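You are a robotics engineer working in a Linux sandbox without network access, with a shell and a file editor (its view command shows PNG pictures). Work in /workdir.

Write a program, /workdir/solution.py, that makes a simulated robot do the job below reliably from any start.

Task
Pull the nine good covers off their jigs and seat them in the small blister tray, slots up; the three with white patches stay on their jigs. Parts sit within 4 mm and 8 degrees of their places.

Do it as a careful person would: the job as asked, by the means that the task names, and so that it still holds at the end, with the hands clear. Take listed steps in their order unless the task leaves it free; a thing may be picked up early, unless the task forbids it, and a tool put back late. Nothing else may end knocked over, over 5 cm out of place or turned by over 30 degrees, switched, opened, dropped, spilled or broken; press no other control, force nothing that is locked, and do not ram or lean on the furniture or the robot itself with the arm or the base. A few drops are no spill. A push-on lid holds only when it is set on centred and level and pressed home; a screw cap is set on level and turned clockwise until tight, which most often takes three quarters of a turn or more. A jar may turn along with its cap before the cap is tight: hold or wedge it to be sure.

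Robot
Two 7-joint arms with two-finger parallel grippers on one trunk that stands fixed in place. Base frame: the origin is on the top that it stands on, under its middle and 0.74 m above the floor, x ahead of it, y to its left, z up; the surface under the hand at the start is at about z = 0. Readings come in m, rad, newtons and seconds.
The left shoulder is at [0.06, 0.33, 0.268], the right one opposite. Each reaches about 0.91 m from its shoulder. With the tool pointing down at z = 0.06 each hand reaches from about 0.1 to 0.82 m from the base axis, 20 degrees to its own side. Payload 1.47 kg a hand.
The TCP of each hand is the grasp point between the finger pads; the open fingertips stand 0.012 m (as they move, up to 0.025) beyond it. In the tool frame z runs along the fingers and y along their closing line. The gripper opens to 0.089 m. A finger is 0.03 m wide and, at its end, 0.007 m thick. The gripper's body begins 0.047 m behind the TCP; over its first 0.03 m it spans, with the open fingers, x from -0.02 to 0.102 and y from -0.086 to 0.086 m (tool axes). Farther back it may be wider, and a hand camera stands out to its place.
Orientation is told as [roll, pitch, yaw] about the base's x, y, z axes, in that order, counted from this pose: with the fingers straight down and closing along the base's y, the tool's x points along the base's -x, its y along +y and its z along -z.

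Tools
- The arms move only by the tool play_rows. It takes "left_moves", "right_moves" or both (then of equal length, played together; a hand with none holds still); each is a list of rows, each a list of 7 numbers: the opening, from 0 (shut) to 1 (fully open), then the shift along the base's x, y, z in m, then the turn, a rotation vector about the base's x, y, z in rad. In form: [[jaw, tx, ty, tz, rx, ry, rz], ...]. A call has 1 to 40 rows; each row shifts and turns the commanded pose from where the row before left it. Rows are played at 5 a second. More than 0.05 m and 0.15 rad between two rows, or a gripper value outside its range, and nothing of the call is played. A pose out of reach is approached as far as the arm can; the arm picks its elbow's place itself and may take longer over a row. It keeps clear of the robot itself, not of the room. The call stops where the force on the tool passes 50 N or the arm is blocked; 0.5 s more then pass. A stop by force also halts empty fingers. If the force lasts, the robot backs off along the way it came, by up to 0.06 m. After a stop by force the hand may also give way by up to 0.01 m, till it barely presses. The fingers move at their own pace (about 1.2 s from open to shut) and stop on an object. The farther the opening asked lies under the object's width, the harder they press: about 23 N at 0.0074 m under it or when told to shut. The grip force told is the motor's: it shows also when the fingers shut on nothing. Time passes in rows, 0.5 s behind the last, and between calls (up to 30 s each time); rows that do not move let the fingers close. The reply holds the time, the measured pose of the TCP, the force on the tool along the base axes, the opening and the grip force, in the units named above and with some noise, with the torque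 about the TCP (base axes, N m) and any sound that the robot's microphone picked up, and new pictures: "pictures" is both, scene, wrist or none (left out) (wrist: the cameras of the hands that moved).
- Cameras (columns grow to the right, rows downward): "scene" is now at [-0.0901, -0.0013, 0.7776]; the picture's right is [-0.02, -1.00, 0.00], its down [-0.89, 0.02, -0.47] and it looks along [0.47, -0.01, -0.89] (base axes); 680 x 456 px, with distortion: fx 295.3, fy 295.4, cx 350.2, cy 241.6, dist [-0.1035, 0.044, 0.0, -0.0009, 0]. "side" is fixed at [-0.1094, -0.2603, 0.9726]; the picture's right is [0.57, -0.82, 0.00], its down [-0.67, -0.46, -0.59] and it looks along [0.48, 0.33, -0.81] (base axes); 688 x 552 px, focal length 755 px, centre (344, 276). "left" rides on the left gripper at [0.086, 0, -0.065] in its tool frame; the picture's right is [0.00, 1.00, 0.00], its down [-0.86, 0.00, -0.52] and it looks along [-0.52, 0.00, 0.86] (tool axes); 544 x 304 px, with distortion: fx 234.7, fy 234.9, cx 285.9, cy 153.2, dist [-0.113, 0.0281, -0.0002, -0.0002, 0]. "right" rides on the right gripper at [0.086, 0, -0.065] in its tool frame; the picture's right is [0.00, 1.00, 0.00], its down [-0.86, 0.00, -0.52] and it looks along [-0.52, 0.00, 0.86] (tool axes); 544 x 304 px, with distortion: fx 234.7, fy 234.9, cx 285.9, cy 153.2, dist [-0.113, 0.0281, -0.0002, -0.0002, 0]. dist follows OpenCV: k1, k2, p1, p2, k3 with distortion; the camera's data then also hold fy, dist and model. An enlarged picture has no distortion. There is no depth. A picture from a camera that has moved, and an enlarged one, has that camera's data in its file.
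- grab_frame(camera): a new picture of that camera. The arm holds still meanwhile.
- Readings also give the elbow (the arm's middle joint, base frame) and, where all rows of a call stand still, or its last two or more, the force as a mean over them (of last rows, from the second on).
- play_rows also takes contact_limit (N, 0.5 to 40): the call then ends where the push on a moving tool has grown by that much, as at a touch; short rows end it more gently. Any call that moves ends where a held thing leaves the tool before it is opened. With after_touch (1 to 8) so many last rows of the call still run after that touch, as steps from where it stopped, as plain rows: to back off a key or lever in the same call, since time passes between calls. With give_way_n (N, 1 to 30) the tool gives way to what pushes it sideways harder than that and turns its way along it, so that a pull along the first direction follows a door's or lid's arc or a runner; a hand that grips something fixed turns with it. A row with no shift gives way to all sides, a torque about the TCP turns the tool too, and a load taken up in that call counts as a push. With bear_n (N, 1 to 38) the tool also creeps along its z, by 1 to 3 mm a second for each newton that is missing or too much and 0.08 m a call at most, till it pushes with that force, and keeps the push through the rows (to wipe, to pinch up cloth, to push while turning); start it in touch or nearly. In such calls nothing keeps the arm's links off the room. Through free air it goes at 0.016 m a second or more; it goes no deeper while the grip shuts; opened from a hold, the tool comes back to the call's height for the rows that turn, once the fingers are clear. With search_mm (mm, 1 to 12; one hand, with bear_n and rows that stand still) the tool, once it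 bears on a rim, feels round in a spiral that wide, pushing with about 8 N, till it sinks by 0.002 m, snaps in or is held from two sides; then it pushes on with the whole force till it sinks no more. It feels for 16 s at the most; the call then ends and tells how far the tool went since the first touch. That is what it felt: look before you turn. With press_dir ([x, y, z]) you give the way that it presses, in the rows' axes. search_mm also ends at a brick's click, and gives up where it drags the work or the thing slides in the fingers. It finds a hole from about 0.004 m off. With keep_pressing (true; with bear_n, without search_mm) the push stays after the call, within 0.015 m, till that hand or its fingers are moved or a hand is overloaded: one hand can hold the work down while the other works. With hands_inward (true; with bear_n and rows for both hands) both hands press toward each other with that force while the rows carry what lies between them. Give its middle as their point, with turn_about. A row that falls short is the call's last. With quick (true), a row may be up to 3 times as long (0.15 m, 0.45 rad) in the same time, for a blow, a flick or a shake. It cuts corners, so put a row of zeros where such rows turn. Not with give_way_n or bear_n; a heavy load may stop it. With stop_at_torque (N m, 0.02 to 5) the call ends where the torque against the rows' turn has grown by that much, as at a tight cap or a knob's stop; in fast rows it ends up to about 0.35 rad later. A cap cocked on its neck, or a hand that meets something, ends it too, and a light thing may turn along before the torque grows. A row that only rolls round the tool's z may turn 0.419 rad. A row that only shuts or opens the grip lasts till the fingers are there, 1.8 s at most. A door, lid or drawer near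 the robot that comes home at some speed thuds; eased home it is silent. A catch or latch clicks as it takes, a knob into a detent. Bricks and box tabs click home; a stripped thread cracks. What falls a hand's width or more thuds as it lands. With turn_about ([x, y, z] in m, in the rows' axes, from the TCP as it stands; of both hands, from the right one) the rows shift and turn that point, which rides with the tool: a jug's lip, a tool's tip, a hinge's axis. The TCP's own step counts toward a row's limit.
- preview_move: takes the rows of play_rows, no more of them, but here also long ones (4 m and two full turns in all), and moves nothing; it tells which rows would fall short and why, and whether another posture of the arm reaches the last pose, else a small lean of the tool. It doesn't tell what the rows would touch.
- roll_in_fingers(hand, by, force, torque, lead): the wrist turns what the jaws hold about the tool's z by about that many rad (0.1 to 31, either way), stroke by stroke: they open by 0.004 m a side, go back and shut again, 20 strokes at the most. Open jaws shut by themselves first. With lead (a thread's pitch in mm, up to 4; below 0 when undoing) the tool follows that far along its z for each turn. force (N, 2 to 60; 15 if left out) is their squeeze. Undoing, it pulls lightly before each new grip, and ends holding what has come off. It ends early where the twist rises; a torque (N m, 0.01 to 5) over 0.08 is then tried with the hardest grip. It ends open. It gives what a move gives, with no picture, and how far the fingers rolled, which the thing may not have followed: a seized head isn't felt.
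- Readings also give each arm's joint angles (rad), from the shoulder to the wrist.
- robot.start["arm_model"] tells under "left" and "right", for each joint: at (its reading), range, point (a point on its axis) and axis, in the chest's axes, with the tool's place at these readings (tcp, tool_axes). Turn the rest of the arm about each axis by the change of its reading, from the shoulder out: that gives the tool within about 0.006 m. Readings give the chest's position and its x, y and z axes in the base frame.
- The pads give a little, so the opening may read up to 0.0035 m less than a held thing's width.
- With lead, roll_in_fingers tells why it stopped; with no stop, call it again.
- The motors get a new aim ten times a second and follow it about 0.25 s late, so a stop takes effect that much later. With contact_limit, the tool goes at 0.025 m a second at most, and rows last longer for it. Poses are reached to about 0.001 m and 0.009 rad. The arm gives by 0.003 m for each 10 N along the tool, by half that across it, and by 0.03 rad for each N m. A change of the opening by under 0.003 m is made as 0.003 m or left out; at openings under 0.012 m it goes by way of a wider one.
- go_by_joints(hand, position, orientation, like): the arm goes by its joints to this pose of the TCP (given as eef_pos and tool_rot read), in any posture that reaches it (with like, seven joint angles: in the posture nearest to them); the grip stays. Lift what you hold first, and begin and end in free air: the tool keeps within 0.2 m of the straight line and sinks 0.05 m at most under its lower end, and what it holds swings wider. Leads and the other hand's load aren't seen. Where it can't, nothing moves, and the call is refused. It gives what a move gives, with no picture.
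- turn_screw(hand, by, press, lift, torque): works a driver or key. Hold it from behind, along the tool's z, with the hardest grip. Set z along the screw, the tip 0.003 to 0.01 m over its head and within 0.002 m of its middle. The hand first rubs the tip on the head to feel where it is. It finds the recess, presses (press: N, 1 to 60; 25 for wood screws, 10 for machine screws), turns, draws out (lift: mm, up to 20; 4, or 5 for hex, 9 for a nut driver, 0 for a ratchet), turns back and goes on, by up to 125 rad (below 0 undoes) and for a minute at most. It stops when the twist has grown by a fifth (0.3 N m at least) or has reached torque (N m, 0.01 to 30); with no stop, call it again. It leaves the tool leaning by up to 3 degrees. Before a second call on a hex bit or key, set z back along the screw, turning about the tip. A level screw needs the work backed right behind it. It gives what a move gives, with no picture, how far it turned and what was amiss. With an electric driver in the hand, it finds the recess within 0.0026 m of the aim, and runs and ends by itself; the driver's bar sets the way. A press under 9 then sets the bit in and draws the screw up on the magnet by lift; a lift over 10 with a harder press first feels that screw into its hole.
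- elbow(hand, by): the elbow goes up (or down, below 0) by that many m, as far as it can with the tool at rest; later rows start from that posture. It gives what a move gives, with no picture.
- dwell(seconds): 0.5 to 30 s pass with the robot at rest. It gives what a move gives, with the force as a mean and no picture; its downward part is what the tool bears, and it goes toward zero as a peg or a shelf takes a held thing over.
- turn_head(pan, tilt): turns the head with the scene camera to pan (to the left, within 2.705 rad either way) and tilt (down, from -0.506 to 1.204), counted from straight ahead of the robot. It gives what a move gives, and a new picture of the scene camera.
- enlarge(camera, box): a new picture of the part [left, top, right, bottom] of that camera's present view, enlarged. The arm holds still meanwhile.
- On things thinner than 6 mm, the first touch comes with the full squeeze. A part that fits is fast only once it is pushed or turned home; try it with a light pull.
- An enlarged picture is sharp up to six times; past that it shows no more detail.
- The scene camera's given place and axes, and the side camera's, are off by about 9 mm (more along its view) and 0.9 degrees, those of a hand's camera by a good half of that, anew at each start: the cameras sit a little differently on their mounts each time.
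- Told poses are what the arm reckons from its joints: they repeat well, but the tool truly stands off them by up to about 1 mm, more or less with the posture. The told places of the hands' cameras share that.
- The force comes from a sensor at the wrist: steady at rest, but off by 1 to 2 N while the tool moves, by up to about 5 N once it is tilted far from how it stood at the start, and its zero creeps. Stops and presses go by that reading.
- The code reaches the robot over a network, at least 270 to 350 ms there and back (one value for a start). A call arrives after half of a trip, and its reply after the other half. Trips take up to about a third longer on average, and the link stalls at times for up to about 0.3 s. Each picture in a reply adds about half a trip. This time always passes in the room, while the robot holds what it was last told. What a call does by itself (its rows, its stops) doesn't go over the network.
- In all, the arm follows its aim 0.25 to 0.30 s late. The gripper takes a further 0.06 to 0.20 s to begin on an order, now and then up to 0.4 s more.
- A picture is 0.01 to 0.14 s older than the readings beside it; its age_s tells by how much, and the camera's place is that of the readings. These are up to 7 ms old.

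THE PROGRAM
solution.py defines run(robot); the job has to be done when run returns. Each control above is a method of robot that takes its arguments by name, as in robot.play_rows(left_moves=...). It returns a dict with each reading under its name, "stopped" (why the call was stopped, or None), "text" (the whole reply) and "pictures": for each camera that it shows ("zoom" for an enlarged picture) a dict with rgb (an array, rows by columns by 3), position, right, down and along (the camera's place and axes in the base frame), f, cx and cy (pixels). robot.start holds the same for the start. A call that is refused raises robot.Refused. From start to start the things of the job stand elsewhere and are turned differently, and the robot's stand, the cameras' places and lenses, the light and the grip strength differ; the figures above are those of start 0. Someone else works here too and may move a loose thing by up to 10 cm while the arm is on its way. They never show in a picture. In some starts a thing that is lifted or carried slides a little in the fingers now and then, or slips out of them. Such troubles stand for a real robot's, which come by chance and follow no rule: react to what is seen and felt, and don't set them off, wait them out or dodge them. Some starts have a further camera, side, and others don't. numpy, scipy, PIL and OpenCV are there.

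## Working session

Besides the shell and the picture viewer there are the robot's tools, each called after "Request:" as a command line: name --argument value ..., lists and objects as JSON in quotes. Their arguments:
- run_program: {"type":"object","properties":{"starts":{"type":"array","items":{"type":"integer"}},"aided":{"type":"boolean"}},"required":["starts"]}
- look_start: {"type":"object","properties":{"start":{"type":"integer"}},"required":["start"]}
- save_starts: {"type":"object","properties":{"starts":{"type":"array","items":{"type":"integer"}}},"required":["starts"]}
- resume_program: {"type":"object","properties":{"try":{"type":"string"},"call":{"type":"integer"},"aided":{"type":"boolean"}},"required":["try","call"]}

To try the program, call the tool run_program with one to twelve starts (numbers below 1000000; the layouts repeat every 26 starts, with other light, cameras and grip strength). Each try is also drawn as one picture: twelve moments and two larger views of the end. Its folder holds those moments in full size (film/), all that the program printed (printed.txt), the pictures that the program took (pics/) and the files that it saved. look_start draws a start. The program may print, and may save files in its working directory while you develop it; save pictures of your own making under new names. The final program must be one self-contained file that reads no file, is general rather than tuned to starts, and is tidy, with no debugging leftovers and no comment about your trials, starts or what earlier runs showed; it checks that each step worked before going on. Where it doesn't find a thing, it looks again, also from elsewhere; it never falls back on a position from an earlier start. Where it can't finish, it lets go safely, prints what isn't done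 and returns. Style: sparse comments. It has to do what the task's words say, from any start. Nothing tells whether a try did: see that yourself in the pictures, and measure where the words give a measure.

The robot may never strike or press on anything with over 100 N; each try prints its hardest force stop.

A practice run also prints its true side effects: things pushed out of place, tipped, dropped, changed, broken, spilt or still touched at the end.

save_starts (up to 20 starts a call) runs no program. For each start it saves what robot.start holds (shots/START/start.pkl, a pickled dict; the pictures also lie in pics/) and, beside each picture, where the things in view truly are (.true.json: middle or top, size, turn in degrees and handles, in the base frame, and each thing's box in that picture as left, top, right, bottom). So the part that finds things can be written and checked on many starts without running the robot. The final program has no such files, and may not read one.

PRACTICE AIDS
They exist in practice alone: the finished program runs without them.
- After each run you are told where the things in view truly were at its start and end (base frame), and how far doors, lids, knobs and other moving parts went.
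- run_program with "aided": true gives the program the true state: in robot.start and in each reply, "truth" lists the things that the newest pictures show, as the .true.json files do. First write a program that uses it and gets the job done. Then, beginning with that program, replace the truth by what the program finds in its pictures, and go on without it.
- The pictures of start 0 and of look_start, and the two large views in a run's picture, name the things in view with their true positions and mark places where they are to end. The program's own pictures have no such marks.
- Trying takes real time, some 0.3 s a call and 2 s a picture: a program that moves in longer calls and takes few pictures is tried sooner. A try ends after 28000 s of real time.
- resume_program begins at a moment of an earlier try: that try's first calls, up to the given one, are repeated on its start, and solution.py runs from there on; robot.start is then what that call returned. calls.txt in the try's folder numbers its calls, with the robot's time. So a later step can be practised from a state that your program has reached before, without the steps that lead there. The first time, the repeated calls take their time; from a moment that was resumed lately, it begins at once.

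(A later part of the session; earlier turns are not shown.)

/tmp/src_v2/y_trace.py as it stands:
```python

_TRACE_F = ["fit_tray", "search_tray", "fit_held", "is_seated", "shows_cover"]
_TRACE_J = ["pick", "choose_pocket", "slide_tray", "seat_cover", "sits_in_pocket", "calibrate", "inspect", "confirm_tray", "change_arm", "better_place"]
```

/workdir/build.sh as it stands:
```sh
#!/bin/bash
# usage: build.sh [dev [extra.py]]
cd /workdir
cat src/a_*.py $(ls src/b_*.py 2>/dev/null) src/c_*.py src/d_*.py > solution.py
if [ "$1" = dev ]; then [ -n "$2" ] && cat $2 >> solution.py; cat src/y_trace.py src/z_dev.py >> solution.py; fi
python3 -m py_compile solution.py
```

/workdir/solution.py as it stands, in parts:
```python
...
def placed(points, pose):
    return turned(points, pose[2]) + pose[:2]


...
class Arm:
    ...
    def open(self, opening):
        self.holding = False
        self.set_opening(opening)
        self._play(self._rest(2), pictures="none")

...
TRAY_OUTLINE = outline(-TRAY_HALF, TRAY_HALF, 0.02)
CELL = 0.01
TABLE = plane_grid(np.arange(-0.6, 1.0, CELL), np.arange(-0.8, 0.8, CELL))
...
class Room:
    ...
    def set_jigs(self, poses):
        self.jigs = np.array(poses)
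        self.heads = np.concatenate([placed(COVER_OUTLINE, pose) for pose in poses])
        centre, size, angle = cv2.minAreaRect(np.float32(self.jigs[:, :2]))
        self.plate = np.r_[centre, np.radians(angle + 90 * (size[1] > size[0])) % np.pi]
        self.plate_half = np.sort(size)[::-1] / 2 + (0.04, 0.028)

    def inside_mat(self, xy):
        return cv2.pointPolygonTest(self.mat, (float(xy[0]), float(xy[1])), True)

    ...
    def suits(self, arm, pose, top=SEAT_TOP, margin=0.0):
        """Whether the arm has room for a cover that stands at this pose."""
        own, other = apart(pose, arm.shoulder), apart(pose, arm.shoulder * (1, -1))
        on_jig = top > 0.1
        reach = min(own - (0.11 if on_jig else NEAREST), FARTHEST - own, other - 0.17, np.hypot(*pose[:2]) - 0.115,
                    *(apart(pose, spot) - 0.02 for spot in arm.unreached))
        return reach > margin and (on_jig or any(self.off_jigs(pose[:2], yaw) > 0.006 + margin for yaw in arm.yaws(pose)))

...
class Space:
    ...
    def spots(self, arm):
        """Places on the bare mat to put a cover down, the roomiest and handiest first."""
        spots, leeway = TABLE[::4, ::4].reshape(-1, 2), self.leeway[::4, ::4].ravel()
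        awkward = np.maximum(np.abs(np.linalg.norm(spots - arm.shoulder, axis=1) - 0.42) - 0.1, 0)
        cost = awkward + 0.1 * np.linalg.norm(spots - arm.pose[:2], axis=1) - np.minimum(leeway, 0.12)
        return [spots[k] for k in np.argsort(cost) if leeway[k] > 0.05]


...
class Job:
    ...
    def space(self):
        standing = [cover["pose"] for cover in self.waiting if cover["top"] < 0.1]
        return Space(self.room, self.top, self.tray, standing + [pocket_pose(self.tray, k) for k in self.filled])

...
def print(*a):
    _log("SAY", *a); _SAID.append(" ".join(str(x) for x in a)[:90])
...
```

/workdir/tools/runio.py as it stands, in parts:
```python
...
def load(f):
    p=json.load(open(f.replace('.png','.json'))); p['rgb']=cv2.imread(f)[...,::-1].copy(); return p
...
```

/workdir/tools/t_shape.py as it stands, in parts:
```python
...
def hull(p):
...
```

```bash
cd /workdir && cat src/a_vision.py; cat /tmp/x_drop.py; cat src/y_trace.py src/z_dev.py
```

```text
"""Moves the nine good covers from their jigs into the pockets of the blister tray.

Poses on the table are (x, y, yaw); poses of a hand are (x, y, z, yaw, pitch). A hand's own
frame has z up, y along the closing line, and its camera at -x looking toward +x.
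"""
import contextlib
import itertools

import cv2
import numpy as np
from scipy.ndimage import (binary_closing, binary_opening, distance_transform_edt, grey_closing, map_coordinates,
                           maximum_filter, minimum_filter, uniform_filter)
from scipy.optimize import least_squares, linear_sum_assignment, minimize
from scipy.spatial import cKDTree
from scipy.spatial.transform import Rotation as Rot

LENGTH, WIDTH, HEIGHT, ARCH = 0.072, 0.0245, 0.031, 0.0138
SLOT_GAP = 0.0284
JIG_TOP = 0.139
COVERS, GOOD = 12, 9

TRAY_HALF = np.array([0.127, 0.065])
TRAY_RIM, TRAY_FLOOR, TRAY_DRAFT = 0.015, 0.004, 0.002
SEAT_TOP = TRAY_FLOOR + HEIGHT
POCKETS = np.array([(0.081 * i, 0.0417 * j) for j in (-1, 0, 1) for i in (-1, 0, 1)])

CAMERA_AT = np.array([-0.086, 0.0, 0.065])
CAMERA_TILT = np.arctan2(0.52, 0.86)
SIDE = {"left": 1, "right": -1}


def heading(yaw):
    return np.array([np.cos(yaw), np.sin(yaw)])


def turned(points, yaw):
    c, s = np.cos(yaw), np.sin(yaw)
    return np.asarray(points, float) @ np.array([[c, s], [-s, c]])


def placed(points, pose):
    return turned(points, pose[2]) + pose[:2]


def half_turn(angle):
    """The angle modulo 180 degrees, nearest to zero."""
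    return (angle + np.pi / 2) % np.pi - np.pi / 2


def at_height(points, z):
    points = np.asarray(points, float)
    return np.concatenate([points, np.full(points.shape[:-1] + (1,), z)], -1)


def plane_grid(xs, ys):
    return np.stack(np.meshgrid(xs, ys, indexing="ij"), -1)


def box_grid(low, high, counts=(2, 2, 2)):
    return np.array(list(itertools.product(*map(np.linspace, low, high, counts))))


def outline(low, high, step=0.008):
    corners = np.array([low, (high[0], low[1]), high, (low[0], high[1])], float)
    return np.concatenate([np.linspace(a, b, int(np.linalg.norm(b - a) / step) + 1, endpoint=False)
                           for a, b in zip(corners, np.roll(corners, -1, 0))])


def apart(a, b):
    return float(np.hypot(a[0] - b[0], a[1] - b[1]))


# ---------------------------------------------------------------- pictures

class View:
    """A picture with its camera; `mount` corrects the told place and axes, in camera axes."""

    def __init__(self, picture, mount=np.zeros(6)):
        self.rgb = np.asarray(picture["rgb"], np.float32)
        self.told_at = np.array(picture["position"], float)
        axes = np.array([picture["right"], picture["down"], picture["along"]], float).T
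        self.told_axes = Rot.from_matrix(axes).as_matrix()
        self.f = np.array([picture["f"], picture.get("fy", picture["f"])], float)
        self.c = np.array([picture["cx"], picture["cy"]], float)
        self.dist = np.array(picture.get("dist", np.zeros(5)), float)
        self.mount(mount)

    def mount(self, mount):
        self.at = self.told_at + self.told_axes @ mount[:3]
        self.axes = self.told_axes @ Rot.from_rotvec(mount[3:]).as_matrix()

    def _distort(self, n):
        k1, k2, p1, p2, k3 = self.dist
        x, y = n[..., 0], n[..., 1]
        r = x * x + y * y
        g = 1 + r * (k1 + r * (k2 + r * k3))
        return np.stack([x * g + 2 * p1 * x * y + p2 * (r + 2 * x * x),
                         y * g + p1 * (r + 2 * y * y) + 2 * p2 * x * y], -1)

    def project(self, points):
        q = (np.asarray(points, float) - self.at) @ self.axes
        n = q[..., :2] / np.maximum(q[..., 2:], 1e-4)
        far = np.linalg.norm(n, axis=-1, keepdims=True) > 2.2
        return np.where(far, -1e4, self._distort(np.clip(n, -3, 3)) * self.f + self.c)

    def rays(self, pixels):
        seen = (np.asarray(pixels, float) - self.c) / self.f
        n = seen.copy()
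        for _ in range(12 if self.dist.any() else 0):
            n += seen - self._distort(n)
        return at_height(n, 1.0) @ self.axes.T

    def on_plane(self, pixels, z):
        rays = self.rays(pixels)
        return self.at[:2] + rays[..., :2] * (z - self.at[2]) / np.minimum(rays[..., 2:], -1e-3)

    def sample(self, image, points, outside=np.nan):
        pixels = self.project(points)
        return map_coordinates(image, [pixels[..., 1], pixels[..., 0]], order=1, cval=outside)

    def smooth(self, sigma):
        return cv2.GaussianBlur(self.rgb, (0, 0), sigma) + 1


def is_orange(rgb):
    return (rgb[..., 0] > 1.3 * rgb[..., 1]) & (rgb[..., 0] > 1.35 * rgb[..., 2]) & (rgb[..., 0] > 60)


def is_white(rgb):
    return (rgb.min(-1) > 105) & (rgb.min(-1) > 0.78 * rgb.max(-1))


def mat_colour(rgb):
    green = (rgb[..., 1] > 1.55 * rgb[..., 0]) & (rgb[..., 1] > 1.03 * rgb[..., 2]) & (rgb[..., 1] > 35)
    return np.median(rgb[green], 0) if green.sum() > 200 else np.array([42.0, 95.0, 81.0])


def mat_and_tray(view):
    """Masks of the bare green mat and of the mat as it shows, paler, through the tray."""
    rgb = view.smooth(0.8)
    mat = mat_colour(rgb)
    pale = rgb[..., 0] / rgb[..., 1] * mat[1] / mat[0]
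    blue = rgb[..., 2] / rgb[..., 1] * mat[1] / mat[2]
    lit = rgb[..., 1] > 0.45 * mat[1]
    return (lit & (pale < 1.3) & (blue < 1.13),
            lit & (pale >= 1.36) & (pale < 1.95) & (blue < 1.22) & (rgb[..., 1] < 1.9 * mat[1]))


# ---------------------------------------------------------------- covers, by their slots

def find_slots(view, z):
    """Short dark dashes on a bright ground, measured on the plane at height z."""
    rgb = view.smooth(0.6)
    red = rgb[..., 0]
    size = int(0.004 * view.f[0] / abs(view.at[2] - z)) // 2 * 2 + 5
    ground = cv2.morphologyEx(red, cv2.MORPH_CLOSE, cv2.getStructuringElement(cv2.MORPH_ELLIPSE, (size, size)))
    dark = (1 - red / ground) * (ground > 60)
    count, labels, boxes, _ = cv2.connectedComponentsWithStats((dark > 0.13).astype(np.uint8))
    slots = []
    for i in range(1, count):
        x, y, w, h, area = boxes[i]
        if area < 3 or min(x, y, red.shape[1] - x - w, red.shape[0] - y - h) < 3 or max(w, h) > 6 * size:
            continue
        window = np.s_[y - 3:y + h + 3, x - 3:x + w + 3]
        blob = (labels[window] == i).astype(np.uint8)
        near = cv2.dilate(blob, np.ones((3, 3), np.uint8))
        ring = rgb[window][cv2.dilate(blob, np.ones((5, 5), np.uint8)) > near]
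        peak, colour = dark[window][blob > 0].max(), np.median(ring, 0)
        if peak < 0.17 or np.percentile(ring[:, 0], 8) < 0.66 * colour[0]:
            continue
        if not (is_orange(colour) or is_white(colour)):
            continue
        weight = np.maximum(dark[window] - 0.2 * peak, 0) * near
        rows, cols = np.nonzero(weight)
        pixels = np.stack([cols + x - 3, rows + y - 3], 1)
        spread, axes = np.linalg.eigh(np.cov(view.on_plane(pixels, z).T, aweights=weight[rows, cols], bias=True))
        width, length = np.sqrt(12 * np.maximum(spread, 0))
        if 0.004 < length < 0.008 and width < 0.85 * length:
            pixel = np.average(pixels, 0, weight[rows, cols])
            slots.append(dict(pixel=pixel, at=view.on_plane(pixel, z), across=axes[:, 1]))
    return slots


def back_colours(view, pose, z):
    """The shares of orange and of white where the back of a cover at this pose would show."""
    patch = plane_grid(np.linspace(-0.027, 0.027, 19), np.linspace(-0.005, 0.005, 5))
    points = at_height(placed(patch.reshape(-1, 2), pose), z - 0.001)
    rgb = np.stack([view.sample(view.rgb[..., k], points) for k in range(3)], 1)
    seen = max(np.isfinite(rgb[:, 0]).sum(), 1)
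    return is_orange(rgb).sum() / seen, is_white(rgb).sum() / seen


def find_backs(view, z, slack=0.004):
    """Upright covers whose backs lie near height z: pose, slot pixels and share of white."""
    backs = []
    for a, b in itertools.combinations(find_slots(view, z), 2):
        span = b["at"] - a["at"]
        gap = np.linalg.norm(span)
        if abs(gap - SLOT_GAP) > slack or max(abs(span @ a["across"]), abs(span @ b["across"])) > 0.45 * gap:
            continue
        pose = np.r_[(a["at"] + b["at"]) / 2, np.arctan2(span[1], span[0])]
        orange, white = back_colours(view, pose, z)
        if orange + white > 0.75:
            backs.append(dict(pose=pose, pixels=np.array([a["pixel"], b["pixel"]]), gap=gap, white=white))
    return backs


def slot_points(pose, z):
    return at_height(placed([(-SLOT_GAP / 2, 0), (SLOT_GAP / 2, 0)], pose), z)


def group_sightings(views, z, known):
    """Poses of the covers seen in the views (the known ones first) and who saw which."""
    poses, sightings = [np.array(pose) for pose in known], []
    for view in views:
        for back in view.backs:
            pose = np.r_[view.on_plane(back["pixels"], z).mean(0), back["pose"][2]]
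            same = [k for k, other in enumerate(poses) if apart(pose, other) < 0.04]
            if not same:
                poses.append(pose)
            k = min(same, key=lambda k: apart(pose, poses[k])) if same else len(poses) - 1
            flip = np.cos(pose[2] - poses[k][2]) < 0
            sightings.append((view, k, back["pixels"][::-1] if flip else back["pixels"], back["white"]))
    return poses, sightings


def adjust(views, poses, sightings, top=None):
    """Fits the camera's mount to the slots; without `top` also the covers' poses and height."""
    start = np.r_[np.zeros(6), JIG_TOP if top is None else top, np.ravel(poses)]
    free = len(start) if top is None else 6
    leeway = np.r_[[0.02] * 3, [0.04] * 3, 0.03, [0.5, 0.5, 5.0] * len(poses)]

    def misfit(values):
        x = np.r_[values, start[free:]]
        for view in views:
            view.mount(x[:6])
        errors = [view.project(slot_points(x[7 + 3 * k:10 + 3 * k], x[6])) - pixels
                  for view, k, pixels, _ in sightings]
        return np.r_[np.ravel(errors), (x - start) / leeway]

    x = start[:free]
    for scale in (10.0, 0.4):
        x = least_squares(misfit, x, x_scale=0.01, loss="soft_l1", f_scale=scale, max_nfev=60).x
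    errors = np.abs(misfit(x)[:4 * len(sightings)]).reshape(-1, 4).max(1)
    x = np.r_[x, start[free:]]
    return x[:6], x[6], x[7:].reshape(-1, 3), errors


# ---------------------------------------------------------------- the tray, by its outline

def search_tray(view, cell=0.003):
    """Best place for the tray anywhere within reach, with a score of up to one."""
    xs, ys = np.arange(-0.3, 0.75, cell), np.arange(-0.7, 0.7, cell)
    grid = at_height(plane_grid(xs, ys), TRAY_RIM)
    mat, tray = (view.sample(mask.astype(np.float32), grid, 0.0) for mask in mat_and_tray(view))
    steps = np.arange(-56, 57) * cell
    window = plane_grid(steps, steps)
    best = (-1.0, None)
    for yaw in np.radians(np.arange(0, 180, 2.0)):
        beyond = (np.abs(turned(window, -yaw)) - TRAY_HALF).max(-1)
        inner = (beyond < 0) * (1.0 + 2.0 * (beyond > -0.012))
        kernel = inner / inner.sum() - 0.5 * ((beyond > 0) & (beyond < 0.015)) / ((beyond > 0) & (beyond < 0.015)).sum()
        score = cv2.filter2D(tray - mat, -1, kernel.astype(np.float32), borderType=cv2.BORDER_CONSTANT) / 1.5
        i, j = np.unravel_index(score.argmax(), score.shape)
        if score[i, j] > best[0]:
            best = (float(score[i, j]), np.array([xs[i], ys[j], yaw]))
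    return best


def rim_response(view, pose, span, step):
    """For each side of the tray: how much each offset from it looks like the rim's outer edge."""
    rgb = view.smooth(0.5)
    mat_rgb = mat_colour(rgb)
    pale = (rgb[..., 0] - rgb[..., 1] * mat_rgb[0] / mat_rgb[1]) / mat_rgb[1]
    mat = mat_and_tray(view)[0].astype(np.float32)
    clear = ((rgb[..., 1] > 0.6 * mat_rgb[1]) & (rgb[..., 0] < 1.04 * rgb[..., 1])).astype(np.float32)
    offsets = np.arange(-span, span + step / 2, step)
    pixel = abs(view.at[2]) / view.f[0]
    sides = []
    for axis, sign in itertools.product((0, 1), (-1, 1)):
        out, along = np.eye(2)[axis] * sign, np.eye(2)[1 - axis]
        stations = np.arange(0.006 - TRAY_HALF[1 - axis], TRAY_HALF[1 - axis] - 0.005, 0.001)
        edge = stations[:, None, None] * along + (TRAY_HALF[axis] + offsets)[:, None] * out

        def look(image, shift, z=TRAY_RIM):
            return view.sample(image, at_height(placed(edge + shift * out, pose), z))

        def drop(shift, z):
            change = np.nan_to_num(look(pale, shift - 0.8 * pixel, z) - look(pale, shift + 0.8 * pixel, z))
            return np.tanh(np.maximum(uniform_filter(change, (5, 1)), 0) / 0.3)

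        lean = (turned(view.at[:2] - pose[:2], -pose[2]) @ out - TRAY_HALF[axis]) / view.at[2]
        wall = max(TRAY_DRAFT + lean * TRAY_RIM, 0)
        valid = np.nan_to_num(look(clear, -0.003) * look(mat, wall + 0.002 + 1.5 * pixel))
        response = drop(0, TRAY_RIM) * valid
        if wall > 0.002:
            response += 0.4 * drop(TRAY_DRAFT, 0.0) * valid
        sides.append((axis, sign, stations, offsets, response))
    return sides


def fit_tray(view, pose, span=0.012):
    """Refined pose, and the lengths of rim that were found on its ends and on its long sides."""
    pose = np.array(pose, float)
    for span, step in ((span, 0.0004), (0.002, 0.0001)):
        sides = rim_response(view, pose, 2 * span, step)
        shifts = np.arange(-span, span + step / 2, step)
        best = None
        for turn in shifts[::2] / TRAY_HALF[0]:
            scores, found = np.zeros((2, 2, len(shifts)))
            for axis, sign, stations, offsets, response in sides:
                offset = sign * (shifts + (turn if axis else -turn) * stations[:, None])
                columns = np.clip(np.round((offset - offsets[0]) / step).astype(int), 0, len(offsets) - 1)
                values = np.take_along_axis(response, columns, 1)
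                scores[axis] += values.sum(0)
                found[axis] += 0.001 * (values > 0.3).sum(0)
            picks = (scores - 200 * np.abs(shifts)).argmax(1)
            total = scores[0, picks[0]] + scores[1, picks[1]]
            if best is None or total > best[0]:
                best = (total, shifts[picks], turn, found[(0, 1), picks])
        pose = np.r_[placed(best[1], pose), pose[2] + best[2]]
    return pose, best[3]

_rng = np.random.default_rng(7)
_DROPS = {"n": 0, "dropped_for": -1}
_choose = Job.choose_pocket
def _choose_drop(self):
    arm = self.arm
    n = len(self.filled)
    if n % 2 == 0 and _DROPS["dropped_for"] < n:
        _DROPS["dropped_for"] = n
        rng = np.random.default_rng(int(abs(self.tray[0]) * 1e3) + n)
        for _ in range(50):
            xy = self.tray[:2] + (arm.pose[:2] - self.tray[:2]) * rng.uniform(0, 0.8) + rng.normal(0, 0.03, 2)
            if self.room.off_plate(xy) > 0.0 and self.room.suits(arm, (*xy, 0), 0.2): break
        self.travel(hand_pose(xy, TRAVEL, arm.pose[3] + rng.normal(0, 0.3), rng.normal(0, 0.15)))
        _log("HARNESS drop at", xy)
        arm.open(0.04); arm.close(WIDTH)
        raise Dropped("harness drop")
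    return _choose(self)
Job.choose_pocket = _choose_drop
_FITS = []
_fit_loose = fit_loose
def fit_loose(sights, near):
    r = _fit_loose(sights, near)
    _FITS.append(dict(at=[s.view.told_at for s in sights], near=near, fit=r, line=len(_LOG), mount=_JOB[0].arm.mount,
                      state=dict(jigs=_JOB[0].room.jigs, top=_JOB[0].top, tray=_JOB[0].tray.copy(), filled=set(_JOB[0].filled), bare=_JOB[0].room.bare.copy(), arm=_JOB[0].arm.name)))
    _pickle.dump(_FITS, open("fits.pkl", "wb"))
    return r
_JOB = []
_init = Job.__init__
def _init2(self, robot):
    _init(self, robot); _JOB.append(self)
Job.__init__ = _init2

_TRACE_F = ["fit_tray", "search_tray", "fit_held", "is_seated", "shows_cover", "fit_loose"]
_TRACE_J = ["pick", "choose_pocket", "slide_tray", "seat_cover", "sits_in_pocket", "calibrate", "inspect", "confirm_tray", "change_arm", "find_slide",
            "orange_spot", "find_loose", "reach_in", "grip_loose", "put_down", "fetch_loose", "check_pocket"]


import sys as _sys, io as _io, pickle as _pickle, traceback as _tb, functools as _ft
_LOG = []
_T = [0.0]
def _log(*a):
    _LOG.append("%7.1f " % _T[0] + " ".join(str(x) for x in a))
def _fmt(x):
    if callable(x): return "f"
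    if isinstance(x, np.ndarray): return np.array2string(x, precision=4, suppress_small=True, max_line_width=300).replace("\n", "")
    if isinstance(x, (float, np.floating)): return "%.4f" % x
    if isinstance(x, (tuple, list)): return "(" + ", ".join(_fmt(y) for y in x[:12]) + ")"
    if isinstance(x, dict): return "{" + ", ".join(f"{k}={_fmt(v)}" for k, v in x.items()) + "}"
    if isinstance(x, (int, bool, str, type(None), np.integer, np.bool_)): return str(x)
    return type(x).__name__
class _Proxy:
    def __init__(s, r): s._r = r; s.start = r.start; s.Refused = r.Refused; s.n = 0; s.seen = {}
    def __getattr__(s, name):
        f = getattr(s._r, name)
        def g(**kw):
            try: o = f(**kw)
            except s._r.Refused as e:
                _log("  REFUSED", name, e); raise
            s.n += 1
            _T[0] = o.get("t", _T[0])
            h = "left" if "left_moves" in kw else "right"
            if name == "play_rows":
                snd = [l for l in o["text"].split("\n") if "sound" in l.lower() or "heard" in l.lower()]
                _log("  #%d" % s.n, h[0], len(kw[h + "_moves"]), o[h + "_eef_pos"], o[h + "_tool_rot"], "F", o[h + "_force"], "op", o[h + "_opening"], "J", np.round(o[h + "_joint angles"], 2).tolist(), "PIC" if o.get("pictures") else "", ("STOP " + o["stopped"]) if o["stopped"] else "", *snd)
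            elif name == "preview_move":
                if "fall short" in o["text"]: _log("  #%d" % s.n, "preview", o["text"][:170])
            elif name == "go_by_joints":
                h = kw["hand"]; _log("  #%d" % s.n, name, _fmt(kw), "->", o[h + "_eef_pos"], o[h + "_tool_rot"], "J", np.round(o[h + "_joint angles"], 2).tolist(), o["stopped"] or "")
            else: _log("  #%d" % s.n, name, _fmt(kw))
            for t in o.get("truth") or []:
                if o.get("pictures") and ("tray" in t["name"] or ("cover" in t["name"] and t["centre"][2] != 0.124)):
                    key = (t["name"], tuple(t["centre"]), t["yaw"], t["tilt"])
                    if key not in s.seen:
                        s.seen[key] = 1; _log("      TRUE", t["name"], t["centre"], t["yaw"], "tilt", t["tilt"], t["foot_top_z"])
            return o
        return g
def _trace(owner, name):
    f = getattr(owner, name) if isinstance(owner, type) else owner[name]
    @_ft.wraps(f)
    def g(*a, **k):
        args = ", ".join(_fmt(x) for x in a[isinstance(owner, type):])
        try: r = f(*a, **k)
        except Exception as e:
            _log(name, "RAISED", type(e).__name__, e); raise
        _log(name + "(" + args + ") ->", _fmt(r)); return r
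    if isinstance(owner, type): setattr(owner, name, g)
    else: owner[name] = g
for _n in _TRACE_F: _trace(globals(), _n)
for _n in _TRACE_J: _trace(Job, _n)
_run = run
_print = print
_SAID = []
def print(*a):
    _log("SAY", *a); _SAID.append(" ".join(str(x) for x in a)[:90])
def run(robot):
    try: _run(_Proxy(robot))
    except Exception:
        _log(_tb.format_exc()); _SAID.append(_tb.format_exc()[-500:])
    open("log.txt", "w").write("\n".join(_LOG) + "\n")
    _print(" | ".join(_SAID)[-600:])
```

```bash
cd /workdir && sed -n 205,425p src/d_job.py
```

```text
            inside = (np.abs(blobs - corners[:, None] - size / 2) <= size / 2 - 21).all(-1)
            taken = inside[inside.sum(1).argmax()]
            middle = (blobs[taken].min(0) + blobs[taken].max(0)) / 2
            corner = np.clip(middle - size / 2, 0, limit - size).astype(int)
            reply = self.robot.enlarge(camera="scene", box=[int(x) for x in (*corner, *(corner + size))])
            zooms.append(View(reply["pictures"]["zoom"]))
            zooms[-1].backs = find_backs(zooms[-1], JIG_TOP, 0.003)
            blobs = blobs[~taken]
        return [zoom for zoom in zooms if zoom.backs]

    def survey(self):
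        """Finds the jigs roughly with the head's camera, and then exactly with the better placed hand's."""
        view = View(self.robot.start["pictures"]["scene"])
        for pan in (0.0, 0.6, -0.6, 0.0, None):
            zooms = self.scene_backs(view)
            rough = group_sightings(zooms, JIG_TOP, [])[0]
            if len(rough) >= 4:
                break
            if pan is None:
                raise Unfinished("the covers were not found")
            if pan == 0:
                self.park(self.arm)
                self.park(self.other)
            view = View(self.robot.turn_head(pan=pan, tilt=1.05)["pictures"]["scene"])
        self.room.set_jigs(rough)
        self.accept_tray(*search_tray(view))

        def strain(arm):
            own = np.linalg.norm(self.room.jigs[:, :2] - arm.shoulder, axis=1)
            other = np.linalg.norm(self.room.jigs[:, :2] - arm.shoulder * (1, -1), axis=1)
            return own.max() + np.sum(other < 0.2)

        self.other, self.arm = sorted((self.arm, self.other), key=strain)
        self.change_arm()
        self.calibrate_scene(zooms)

    def calibrate_scene(self, zooms):
        seen = np.array([back["pose"][:2] for zoom in zooms for back in zoom.backs])
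        jigs = cKDTree(self.room.jigs[:, :2])
        shifts = [jig - seen[0] for jig in jigs.data if apart(jig, seen[0]) < 0.055] + [np.zeros(2)]
        shift = min(shifts, key=lambda s: np.median(jigs.query(seen + s)[0]))
        _, sightings = group_sightings(zooms, self.top, self.room.jigs - np.r_[shift, 0])
        sightings = [s for s in sightings if s[1] < len(self.room.jigs)]
        if len(sightings) >= 4:
            self.scene_mount = adjust(zooms, self.room.jigs, sightings, self.top)[0]
            if self.tray is not None:
                self.tray[:2] += shift

    def calibrate(self):
        """Looks at the jigs from several sides, to place both the hand's camera and the covers."""
        arm, room, first = self.arm, self.room, self.other.mount is None
        reach = room.plate_half[0] - 0.04
        stops = [(-0.5, -1.3, 0.4), (0.5, -1.3, 0.4), (0.5, 0.0, 0.45), (-0.5, 0.0, 0.0), (0.0, 1.3, 0.0)]
        spare = [(along, turn, pitch) for turn, pitch in ((-1.0, 0.2), (0.0, 0.3), (0.8, 0.2))
                 for along in (0.9, 0.0, -0.9, 1.3, -1.3)]
        views, yaws, found = [], [], []
        for index, (along, turn, pitch) in enumerate(stops + spare):
            target = np.r_[placed((along * reach, 0), room.plate), JIG_TOP]
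            yaw = arm.easy_yaw + arm.side * turn
            yaw += arm.side * max(0, -2.7 - arm.twist(target, yaw))
            if self.travel(looking_at(target, yaw, pitch, 0.24), look=True):
                views.append(arm.view())
                views[-1].backs = find_backs(views[-1], JIG_TOP)
                yaws += [yaw] * (len(views[-1].backs) > first)
                room.note_mat(views[-1])
            if index < len(stops) - 1 or len(yaws) < 4 or np.ptp(yaws) < 1.2:
                continue
            poses, sightings = group_sightings(views, JIG_TOP, [] if first else room.jigs)
            if not first:
                poses, sightings = room.jigs, [s for s in sightings if s[1] < len(room.jigs)]
            mount, top, poses, errors = adjust(views, poses, sightings, None if first else self.top)
            sound = [s for s, error in zip(sightings, errors) if error < 1.2]
            whites = [[white for _, k, _, white in sound if k == i] for i in range(len(poses))]
            found = [i for i in range(len(poses)) if len(whites[i]) > 1]
            if len(sound) > 0.8 * len(sightings) and (len(found) >= COVERS or not first):
                break
        if not found:
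            raise Unfinished(f"the {arm.name} hand's camera did not see the covers")
        arm.mount = mount
        if first:
            found = sorted(found, key=lambda i: -len(whites[i]))[:COVERS]
            room.set_jigs(poses[found])
            self.top = top
            good = sorted(found, key=lambda i: np.median(whites[i]))[:GOOD]
            self.waiting = [dict(pose=poses[i], top=top, tries=0) for i in good if np.median(whites[i]) < 0.25]

    def locate_tray(self):
        """Measures the tray from above, and searches for it where it is not at its last place."""
        arm = self.arm
        for attempt in range(6):
            if self.tray is None or attempt % 2 == 0 < attempt:
                self.travel(self.hub(0.3, 0.06 * (attempt - 2)))
                self.accept_tray(*search_tray(self.scene()))
            if self.tray is None:
                continue
            poses = [hand_pose(self.tray[:2] - back * heading(yaw), TRAVEL, yaw, pitch)
                     for back, pitch in ((0.0, 0.35), (0.04, 0.2), (0.07, 0.0), (-0.03, 0.5)) for yaw in arm.yaws(self.tray)]
            if not any(self.travel(pose, look=True) for pose in poses):
                continue
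            view = arm.view()
            tray, (ends, sides) = fit_tray(view, self.tray)
            if ends < 0.06 or sides < 0.15:
                self.accept_tray(*search_tray(view))
                tray, (ends, sides) = fit_tray(view, self.tray)
            if ends >= 0.06 and sides >= 0.15:
                near, self.tray = apart(tray, self.tray) < 0.03 and apart(tray, arm.pose) < 0.09, tray
                if near:
                    return view
        raise Trouble("the tray was not found")

    def accept_tray(self, score, tray):
        if score > 0.3:
            if self.tray is not None:
                tray[2] = self.tray[2] + half_turn(tray[2] - self.tray[2])
            self.tray = tray

    # -------- getting about

    def hub(self, z=TRAVEL, along=0.0):
        """A pose over the middle of the plate, well away from the robot and the walls."""
        return hand_pose(placed((along, 0), self.room.plate), z, self.arm.easy_yaw)

    def route(self, goal, *onward):
        """A way to the goal above the jigs from which the onward poses can be reached too."""
        arm = self.arm
        up = [raised(arm.pose, TRAVEL)] if arm.pose[2] < TRAVEL - 0.005 else []
        last = [raised(goal, TRAVEL), goal] if goal[2] < TRAVEL else [goal]
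        for via in ([], [self.hub(max(TRAVEL, goal[2]))]):
            if arm.reaches(*up, *via, *last, *onward):
                return up + via + last
        return None

    def travel(self, goal, *onward, look=False):
        path = self.route(goal, *onward)
        if path is not None:
            self.arm.move(*path, look=look)
        return path is not None

    def ease_posture(self):
        if max(abs(self.arm.joints[2]), abs(self.arm.joints[4])) > 0.6 and self.travel(self.hub(0.3)):
            self.arm.straighten()

    def park(self, arm):
        """Takes a hand out of the way, to a place that is still over the mat."""
        work = np.array([(0.3, 0.0, 0.0), *self.room.jigs] + ([] if self.tray is None else [self.tray]))[:, :2]
        spots = arm.shoulder + 0.3 * heading(arm.side * np.radians(np.arange(-40, 41, 10))).T
        up = hand_pose(arm.pose, max(PARKED, arm.pose[2]), arm.pose[3])
        for xy in sorted(spots, key=lambda xy: -np.linalg.norm(work - xy, axis=1).min()):
            goal = hand_pose(xy, PARKED, arm.bearing(xy) + arm.side * (np.pi + (2.6 if arm.joints[6] > 1 else -2.6)))
            if self.room.inside_mat(xy) > 0.11 and arm.reaches(up, goal):
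                arm.move(up, goal, step=0.03)
                return
        arm.move(up)

    def change_arm(self):
        self.park(self.arm)
        self.arm, self.other = self.other, self.arm
        self.ease_posture()
        if self.arm.mount is None:
            self.calibrate()

    # -------- sharing out the work

    def empty_pockets(self):
        return [k for k in range(len(POCKETS)) if k not in self.filled]

    def share(self, tray, margin=0.0):
        """For each waiting cover, the arm that can take it to a pocket: the working arm as far as possible, or None."""
        empty = self.empty_pockets()
        cost = np.full((len(self.waiting), len(empty)), 100)
        for rank, arm in ((1, self.other), (0, self.arm)):
            if arm.mount is not None:
                covers = [self.room.suits(arm, cover["pose"], cover["top"]) for cover in self.waiting]
                pockets = [self.room.suits(arm, pocket_pose(tray, k), margin=margin) for k in empty]
                cost[np.outer(covers, pockets)] = rank
        arms = [None] * len(self.waiting)
        for i, j in zip(*linear_sum_assignment(cost)):
            arms[i] = {0: self.arm, 1: self.other}.get(cost[i, j])
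        return arms

    def next_cover(self):
        arms = self.share(self.tray)
        if None in arms and self.other.mount is None and not self.filled and not self.find_slide(self.better_places(), self.empty_pockets()):
            self.change_arm()
            self.locate_tray()
        elif None in arms and self.slide_tray(self.better_places()):
            pass
        elif self.arm in arms:
            covers = [cover for cover, arm in zip(self.waiting, arms) if arm is self.arm]
            self.pull_cover(min(covers, key=lambda cover: (cover["tries"], apart(cover["pose"], self.tray))))
        elif self.other in arms or self.other.mount is None:
            self.change_arm()
            self.locate_tray()
        else:
            raise Unfinished("the remaining covers or pockets are out of reach")

    # -------- taking a cover

    def pick(self, pose, top, opening=PICK_OPENING, above=ABOVE_BACK):
        """Grips the upright cover at this pose; None if the hand cannot get there."""
        arm = self.arm
        self.ease_posture()
        arm.set_opening(opening)
        for yaw in arm.yaws(pose):
            grip = hand_pose(pose, top + above, yaw)
            if (top > 0.1 or self.room.off_jigs(pose[:2], yaw) > 0.004) and self.travel(
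                    raised(grip, grip[2] + 0.045), grip, look=True):
                break
        else:
            arm.unreached.append(pose)
            return None
        back = back_near(arm.view(), pose, top, 0.015)
        if back is not None:
            grip = hand_pose(back["pose"], grip[2], yaw + half_turn(back["pose"][2] - yaw))
        elif not shows_cover(arm.view(), pose, top):
            return False
        arm.move(raised(grip, grip[2] + 0.022))
        arm.settle(raised(grip, grip[2] + 0.022))
        if not (arm.touch_down(grip, 0.005, 4) and arm.close(WIDTH)):
            arm.open(opening)
            arm.move(raised(arm.pose, grip[2] + 0.045), step=0.012, look=True)
```

```bash
cd /workdir && sed -n 425,490p src/d_job.py; ls runs tools 2>/dev/null | head -80; cat tools/ev.py 2>/dev/null || cat ev.py
```

```text
            arm.move(raised(arm.pose, grip[2] + 0.045), step=0.012, look=True)
            return False
        self.held, self.misses = np.array([0, 0, top - arm.pose[2], 0, 0, 0]), 0
        return True

    def pull_cover(self, cover):
        arm, pose, top = self.arm, cover["pose"], cover["top"]
        gripped = self.pick(pose, top)
        if gripped is None:
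            return
        cover["tries"] += 1
        if gripped:
            try:
                arm.move(raised(arm.pose, arm.pose[2] + 0.034), step=0.006)
            except Dropped:
                arm.open(PICK_OPENING)
                arm.move(raised(arm.pose, top + 0.05), step=0.012, look=True)
        if arm.holding or not shows_cover(arm.view(), pose, top):
            self.waiting = [other for other in self.waiting if other is not cover]
            self.loose += [] if arm.holding else [pose[:2]]
        elif cover["tries"] % 3 == 0:
            arm.unreached.append(pose)

    # -------- seating it

    def measure_held(self):
        """Measures the cover anew if it has shifted between the fingers."""
        view = self.arm.view(own=True)
        slots = held_slots(view, self.held)
        if slots is not None and np.abs(view.project(posed(SLOTS, self.held)) - slots).max() > 1.5:
            pose = fit_held(view, slots, self.held[4])
            self.held = self.held if pose is None else pose

    def holding_at(self, pose, top, yaw):
        """The hand pose, near this yaw, that has the held cover level at this pose."""
        hand = hand_pose(pose, top, yaw + half_turn(pose[2] - self.held[5] - yaw), -self.held[4])
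        hand[:3] -= attitude(hand).apply(self.held[:3])
        return hand

    def choose_pocket(self):
        """Goes over an empty pocket: one that the other arm cannot fill, or first a handle to slide the tray by."""
        arm, poses = self.arm, {k: pocket_pose(self.tray, k) for k in self.empty_pockets()}
        usable = self.handles(poses)
        shared = [k for k in poses if self.other.mount is not None and self.room.suits(self.other, poses[k])]
        if self.filled or len({*usable, *shared}) == len(poses):
            usable.sort(key=lambda k: (k in shared, k))
        skip = self.misses // 4 % max(len(usable), 1)
        for k in usable[skip:] + usable[:skip]:
            for yaw in arm.yaws(poses[k]):
                seat = self.holding_at(poses[k], SEAT_TOP, yaw)
                if self.room.off_jigs(seat[:2], seat[3]) > 0.005 and self.travel(
                        raised(seat, seat[2] + HEIGHT + 0.018), seat, look=True):
                    return k, seat
            arm.unreached.append(poses[k])
        return None, None

    def confirm_tray(self):
        """Checks, and refines, the tray's pose from close above it; None if too little of its rim shows."""
        tray, found = fit_tray(self.arm.view(), self.tray, 0.004)
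        if found[1] < 0.035:
            return None
        below = turned(self.arm.pose[:2] - self.tray[:2], -self.tray[2])
        shift = turned(placed(below, tray) - self.arm.pose[:2], -tray[2]) * (found[0] > 0.1, 1)
        turn = (tray[2] - self.tray[2]) * (found[1] > 0.08)
        if np.abs(shift).max() > 0.003 + 0.001 * self.misses or abs(turn) > 0.025 + 0.005 * self.misses:
            return False
runs:
003_start0
004_start0
005_start21
005_start25
006_start0
006_start1
006_start13
006_start9
007_start0
008_start0
009_start0
009_start15
009_start21
010_start27
010_start28
010_start32
010_start37
010_start39
010_start45
010_start49
010_start51
010_start55
010_start60
010_start64
010_start69
011_start49
012_start29
012_start32
012_start37
012_start44
012_start45
012_start47
012_start49
012_start51
013_start0
014_start0
015_start0
016_start0
016_start32
016_start44

tools:
base.py
core0.py
core1.py
ev.py
ev_tray.py
loosedbg.py
mont.py
rec.py
runio.py
summ.py
t_grips.py
t_grips2.py
t_held.py
t_held2.py
t_held3.py
t_held4.py
t_loose0.py
t_plan.py
t_room.py
t_shape.py
t_slots.py
t_vis.py
x_shape.py
import sys,re,glob
for d in sys.argv[1:]:
    L=open(d+'/log.txt').read().split('\n')
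    F=[max(abs(float(x)) for x in re.search(r'F \[([^\]]*)\]',l).group(1).split(',')) for l in L if ' F [' in l]
    n=lambda p:sum(bool(re.search(p,l)) for l in L)
    print(d.split('/')[-1],'t',L[-2][:7],'maxF',max(F),'miss',n('sits_in_pocket.*False'),'unconf',n('confirm_tray.*False'),'noheld',n('fit_held.*None'),'pickF',n(r'^\S*\s*\S+ pick.*False'),'pickN',n(r' pick.*None'),'notseated',n('is_seated.*False'),'slide',n('slide_tray.*True'),'prevfail',n('preview'),'raised',n('RAISED'),'thud',n('thud'),'|',' / '.join(l[8:70] for l in L if 'SAY' in l and '9 of 9' not in l)[:300])
```

```bash
cd /workdir && grep -h -o "STOP .*" runs/01[0-6]*/log.txt | sed 's/[0-9.]\+/N/g' | cut -c1-160 | sort | uniq -c | sort -rn | head -20; grep -h "SAY" runs/016*/log.txt | cut -c1-200; cat tools/t_plan.py | head -50
```

```text
    162 STOP stopped in row N (right hand): the force on the tool changed by as much as was asked; the commanded pose now lies on the row's line, as far along as the to
    128 STOP stopped in row N (left hand): the force on the tool changed by as much as was asked; the commanded pose now lies on the row's line, as far along as the too
      4 STOP stopped in row N (left hand): the arm was blocked (forearm on something outside); the commanded pose is now the measured one
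      3 STOP stopped in row N (right hand): the held thing left the tool; the commanded pose is now the measured one
      2 STOP stopped in row N (right hand): the force on the tool passed its limit at N N (the readings are from after the stop); the commanded pose is now the measured
      2 STOP stopped in row N (right hand): the arm was blocked (arm near the robot's body); the commanded pose is now the measured one
      1 STOP stopped in row N (right hand): the held thing left the tool; the commanded pose is now the measured one heard: thud
      1 STOP stopped in row N (left hand): the held thing left the tool; the commanded pose is now the measured one
      1 STOP stopped in row N (left hand): the force on the tool passed its limit at N N (the readings are from after the stop); the commanded pose is now the measured 
   68.6 SAY harness drop
  271.8 SAY harness drop
  350.2 SAY a cover slipped from the fingers
  454.7 SAY harness drop
  718.8 SAY the left hand fell short of its aim
  723.1 SAY the left hand fell short of its aim
 1105.0 SAY a cover slipped from the fingers
 1411.8 SAY harness drop
 1612.8 SAY the left arm was stopped: stopped in row 31 (left hand): the arm was blocked (forearm on something outside); the commanded pose is now the measured one
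 2273.6 SAY the left arm was stopped: stopped in row 1 (left hand): the force on the tool passed its limit at 50 N (the readings are from after the stop); the commanded pose is now the measured one
 2278.3 SAY the left hand fell short of its aim
 2332.1 SAY 4 of 9 covers are seated
   54.9 SAY harness drop
  117.0 SAY the right hand fell short of its aim
  142.2 SAY a cover slipped from the fingers
  151.2 SAY the right arm was stopped: stopped in row 22 (right hand): the arm was blocked (arm near the robot's body); the commanded pose is now the measured one
  347.8 SAY harness drop
  576.2 SAY harness drop
  787.5 SAY harness drop
 1234.5 SAY harness drop
 1254.1 SAY the right arm was stopped: stopped in row 16 (right hand): the arm was blocked (arm near the robot's body); the commanded pose is now the measured one
 1342.7 SAY the right hand fell short of its aim
 1432.9 SAY 8 of 9 covers are seated
   68.4 SAY harness drop
  228.0 SAY harness drop
  579.0 SAY harness drop
  856.0 SAY a cover slipped from the fingers
 1720.0 SAY a cover slipped from the fingers
 1733.5 SAY the right arm was stopped: stopped in row 8 (right hand): the force on the tool passed its limit at 68 N (the readings are from after the stop); the commanded pose is now the measured one
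 2766.4 SAY harness drop
 4280.5 SAY 7 of 9 covers are seated
import sys,pickle,json,glob,time
exec(open('solution.py').read())
np.set_printoptions(precision=3,suppress=True,linewidth=200)
def truth(s):
    T={}
    for f in glob.glob(f'shots/{s}/**/*.true.json',recursive=True):
        j=json.load(open(f)); j=j if isinstance(j,list) else j.get('things',j)
        for t in j: T[(t['name'],tuple(t['centre']))]=t
    return list(T.values())
class R: pass
for s in range(26):
    r=R(); r.start=pickle.load(open(f'shots/{s}/start.pkl','rb')); T=truth(s)
    j=Job(r); room=j.room
    room.set_jigs([[*t['centre'][:2],np.radians(t['yaw'])] for t in T if 'cover' in t['name']])
    j.waiting=[dict(pose=np.r_[t['centre'][:2],np.radians(t['yaw'])],top=JIG_TOP,tries=0) for t in T if 'good cover' in t['name']]
    tr=[t for t in T if 'tray' in t['name']][0]; j.tray=np.r_[tr['centre'][:2],np.radians(tr['yaw'])]
    def strain(arm):
        own = np.linalg.norm(room.jigs[:, :2] - arm.shoulder, axis=1)
        other = np.linalg.norm(room.jigs[:, :2] - arm.shoulder * (1, -1), axis=1)
        return own.max() + np.sum(other < 0.2)
    j.arm,j.other=sorted((j.arm,j.other),key=strain); j.arm.mount=0
    out=[j.arm.name[0].upper()]
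    for _ in range(20):
        if not j.waiting: break
        arms=j.share(j.tray)
        def sw():
            j.arm,j.other=j.other,j.arm; j.arm.mount=0; out.append(j.arm.name[0].upper())
        def slide():
            t=time.time(); r=j.find_slide(j.better_places(),j.filled)
            if r: out.append('slide%d%s(%.1fs)'%(r[1],r[0]-j.tray,time.time()-t)); j.slid+=r[0]-j.tray; j.tray=r[0]; return True
            if j.filled: out.append('noslide')
        if None in arms and j.other.mount is None and not j.filled and not j.find_slide(j.better_places(), j.empty_pockets()): sw()
        elif None in arms and slide(): pass
        elif j.arm in arms:
            c=min([c for c,a in zip(j.waiting,arms) if a is j.arm],key=lambda c:apart(c['pose'],j.tray))
            j.waiting=[w for w in j.waiting if w is not c]
            poses={k: pocket_pose(j.tray,k) for k in j.empty_pockets()}
            usable = j.handles(poses)
            shared = [k for k in poses if j.other.mount is not None and room.suits(j.other, poses[k])]
            if j.filled or len({*usable, *shared}) == len(poses): usable.sort(key=lambda k: (k in shared, k))
            j.filled.add(usable[0]); out.append(str(usable[0]))
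        elif j.other in arms or j.other.mount is None: sw()
        else: out.append('STUCK'); break
    for _ in range(3):
        if np.hypot(*j.slid[:2]) < 0.03 and abs(j.slid[2]) < 0.25: break
        r=j.find_slide([j.tray - share * j.slid for share in (1.0, 0.9, 0.8, 0.65, 0.5)],j.filled)
        if not r: h=j.tray-j.slid; out.append('NOBACK %s gap %.3f %s'%(h,room.tray_gap(h),[k for k in range(9) if room.suits(j.arm,pocket_pose(h,k))])); break
        j.slid+=r[0]-j.tray; j.tray=r[0]; out.append('back%d%s'%(r[1],j.slid))
    sp=j.space(); spots=[xy for xy in sp.spots(j.arm) if room.suits(j.arm,(*xy,0),margin=.02)]
    if len(out)>10 or len(spots)<20: print(s,' '.join(out),len(spots))
```

```bash
cd /workdir && cp -r src /tmp/src_v3 && cat > tools/t_hull.py <<'EOF'
import sys,pickle,json,glob,time
exec(open('solution.py').read())
np.set_printoptions(precision=2,suppress=True,linewidth=200)
def truth(s):
    T={}
    for f in glob.glob(f'shots/{s}/**/*.true.json',recursive=True):
        j=json.load(open(f)); j=j if isinstance(j,list) else j.get('things',j)
        for t in j: T[(t['name'],tuple(t['centre']))]=t
    return list(T.values())
class R: pass
tiles=[]
for s in range(26):
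    r=R(); r.start=pickle.load(open(f'shots/{s}/start.pkl','rb')); T=truth(s)
    j=Job(r); room=j.room
    room.set_jigs([[*t['centre'][:2],np.radians(t['yaw'])] for t in T if 'cover' in t['name']])
    tr=[t for t in T if 'tray' in t['name']][0]; j.tray=np.r_[tr['centre'][:2],np.radians(tr['yaw'])]
    sp=j.space()
    img=np.zeros(TABLE.shape[:2]+(3,),np.uint8); img[room.bare]=(60,120,60)
    P=lambda xy:(int((xy[1]+.8)/CELL),int((xy[0]+.6)/CELL))
    cv2.polylines(img,[np.array([P(p[0]) for p in room.mat])],True,(255,255,255))
    for g in room.jigs: cv2.circle(img,P(g),1,(0,128,255),-1)
    cv2.polylines(img,[np.array([P(p) for p in placed(TRAY_OUTLINE,j.tray)])],True,(255,200,0))
    n=[]
    for arm in (j.arm,j.other):
        cv2.circle(img,P(arm.shoulder),4,(200,200,200),-1)
        S=[xy for xy in sp.spots(arm) if room.suits(arm,(*xy,0),margin=.02)]
        n.append([sum(room.inside_mat(xy)>m for xy in S) for m in (0,.15,.2)])
        for xy in S:
            if room.inside_mat(xy)>.2: img[P(xy)[::-1]]=(255,0,255)
    tiles.append(img[::-1,::-1][:130])
    print(s,n,'jig min inside %.2f'%min(room.inside_mat(g) for g in room.jigs),end=' | ')
tiles+= [tiles[0]*0]*2
cv2.imwrite('/tmp/hull.png',np.vstack([np.hstack(tiles[i*7:i*7+7]) for i in range(4)]))
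EOF
./build.sh && python3 tools/t_hull.py
```

```text
0 [[52, 31, 23], [17, 8, 6]] jig min inside 0.22 | 1 [[49, 29, 18], [19, 10, 8]] jig min inside 0.21 | 2 [[39, 25, 16], [19, 13, 9]] jig min inside 0.22 | 3 [[51, 33, 22], [29, 23, 19]] jig min inside 0.22 | 4 [[47, 29, 20], [41, 33, 28]] jig min inside 0.26 | 5 [[37, 23, 12], [30, 23, 15]] jig min inside 0.22 | 6 [[31, 20, 12], [34, 19, 17]] jig min inside 0.24 | 7 [[46, 29, 16], [18, 8, 7]] jig min inside 0.22 | 8 [[30, 14, 7], [25, 10, 7]] jig min inside 0.23 | 9 [[39, 24, 13], [13, 7, 6]] jig min inside 0.20 | 10 [[44, 30, 22], [33, 20, 17]] jig min inside 0.19 | 11 [[11, 4, 2], [38, 20, 16]] jig min inside 0.25 | 12 [[51, 35, 20], [18, 11, 8]] jig min inside 0.24 | 13 [[39, 21, 15], [29, 19, 16]] jig min inside 0.22 | 14 [[39, 23, 13], [15, 7, 6]] jig min inside 0.24 | 15 [[43, 26, 16], [26, 20, 15]] jig min inside 0.24 | 16 [[42, 23, 13], [31, 18, 14]] jig min inside 0.22 | 17 [[41, 24, 16], [39, 25, 19]] jig min inside 0.25 | 18 [[23, 11, 5], [14, 4, 3]] jig min inside 0.22 | 19 [[31, 20, 14], [31, 17, 16]] jig min inside 0.25 | 20 [[68, 45, 36], [27, 18, 16]] jig min inside 0.24 | 21 [[61, 43, 32], [27, 23, 21]] jig min inside 0.21 | 22 [[44, 28, 20], [22, 16, 13]] jig min inside 0.24 | 23 [[25, 15, 8], [24, 16, 12]] jig min inside 0.21 | 24 [[45, 25, 14], [14, 9, 8]] jig min inside 0.20 | 25 [[101, 43, 24], [22, 0, 0]] jig min inside 0.23 | 
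```

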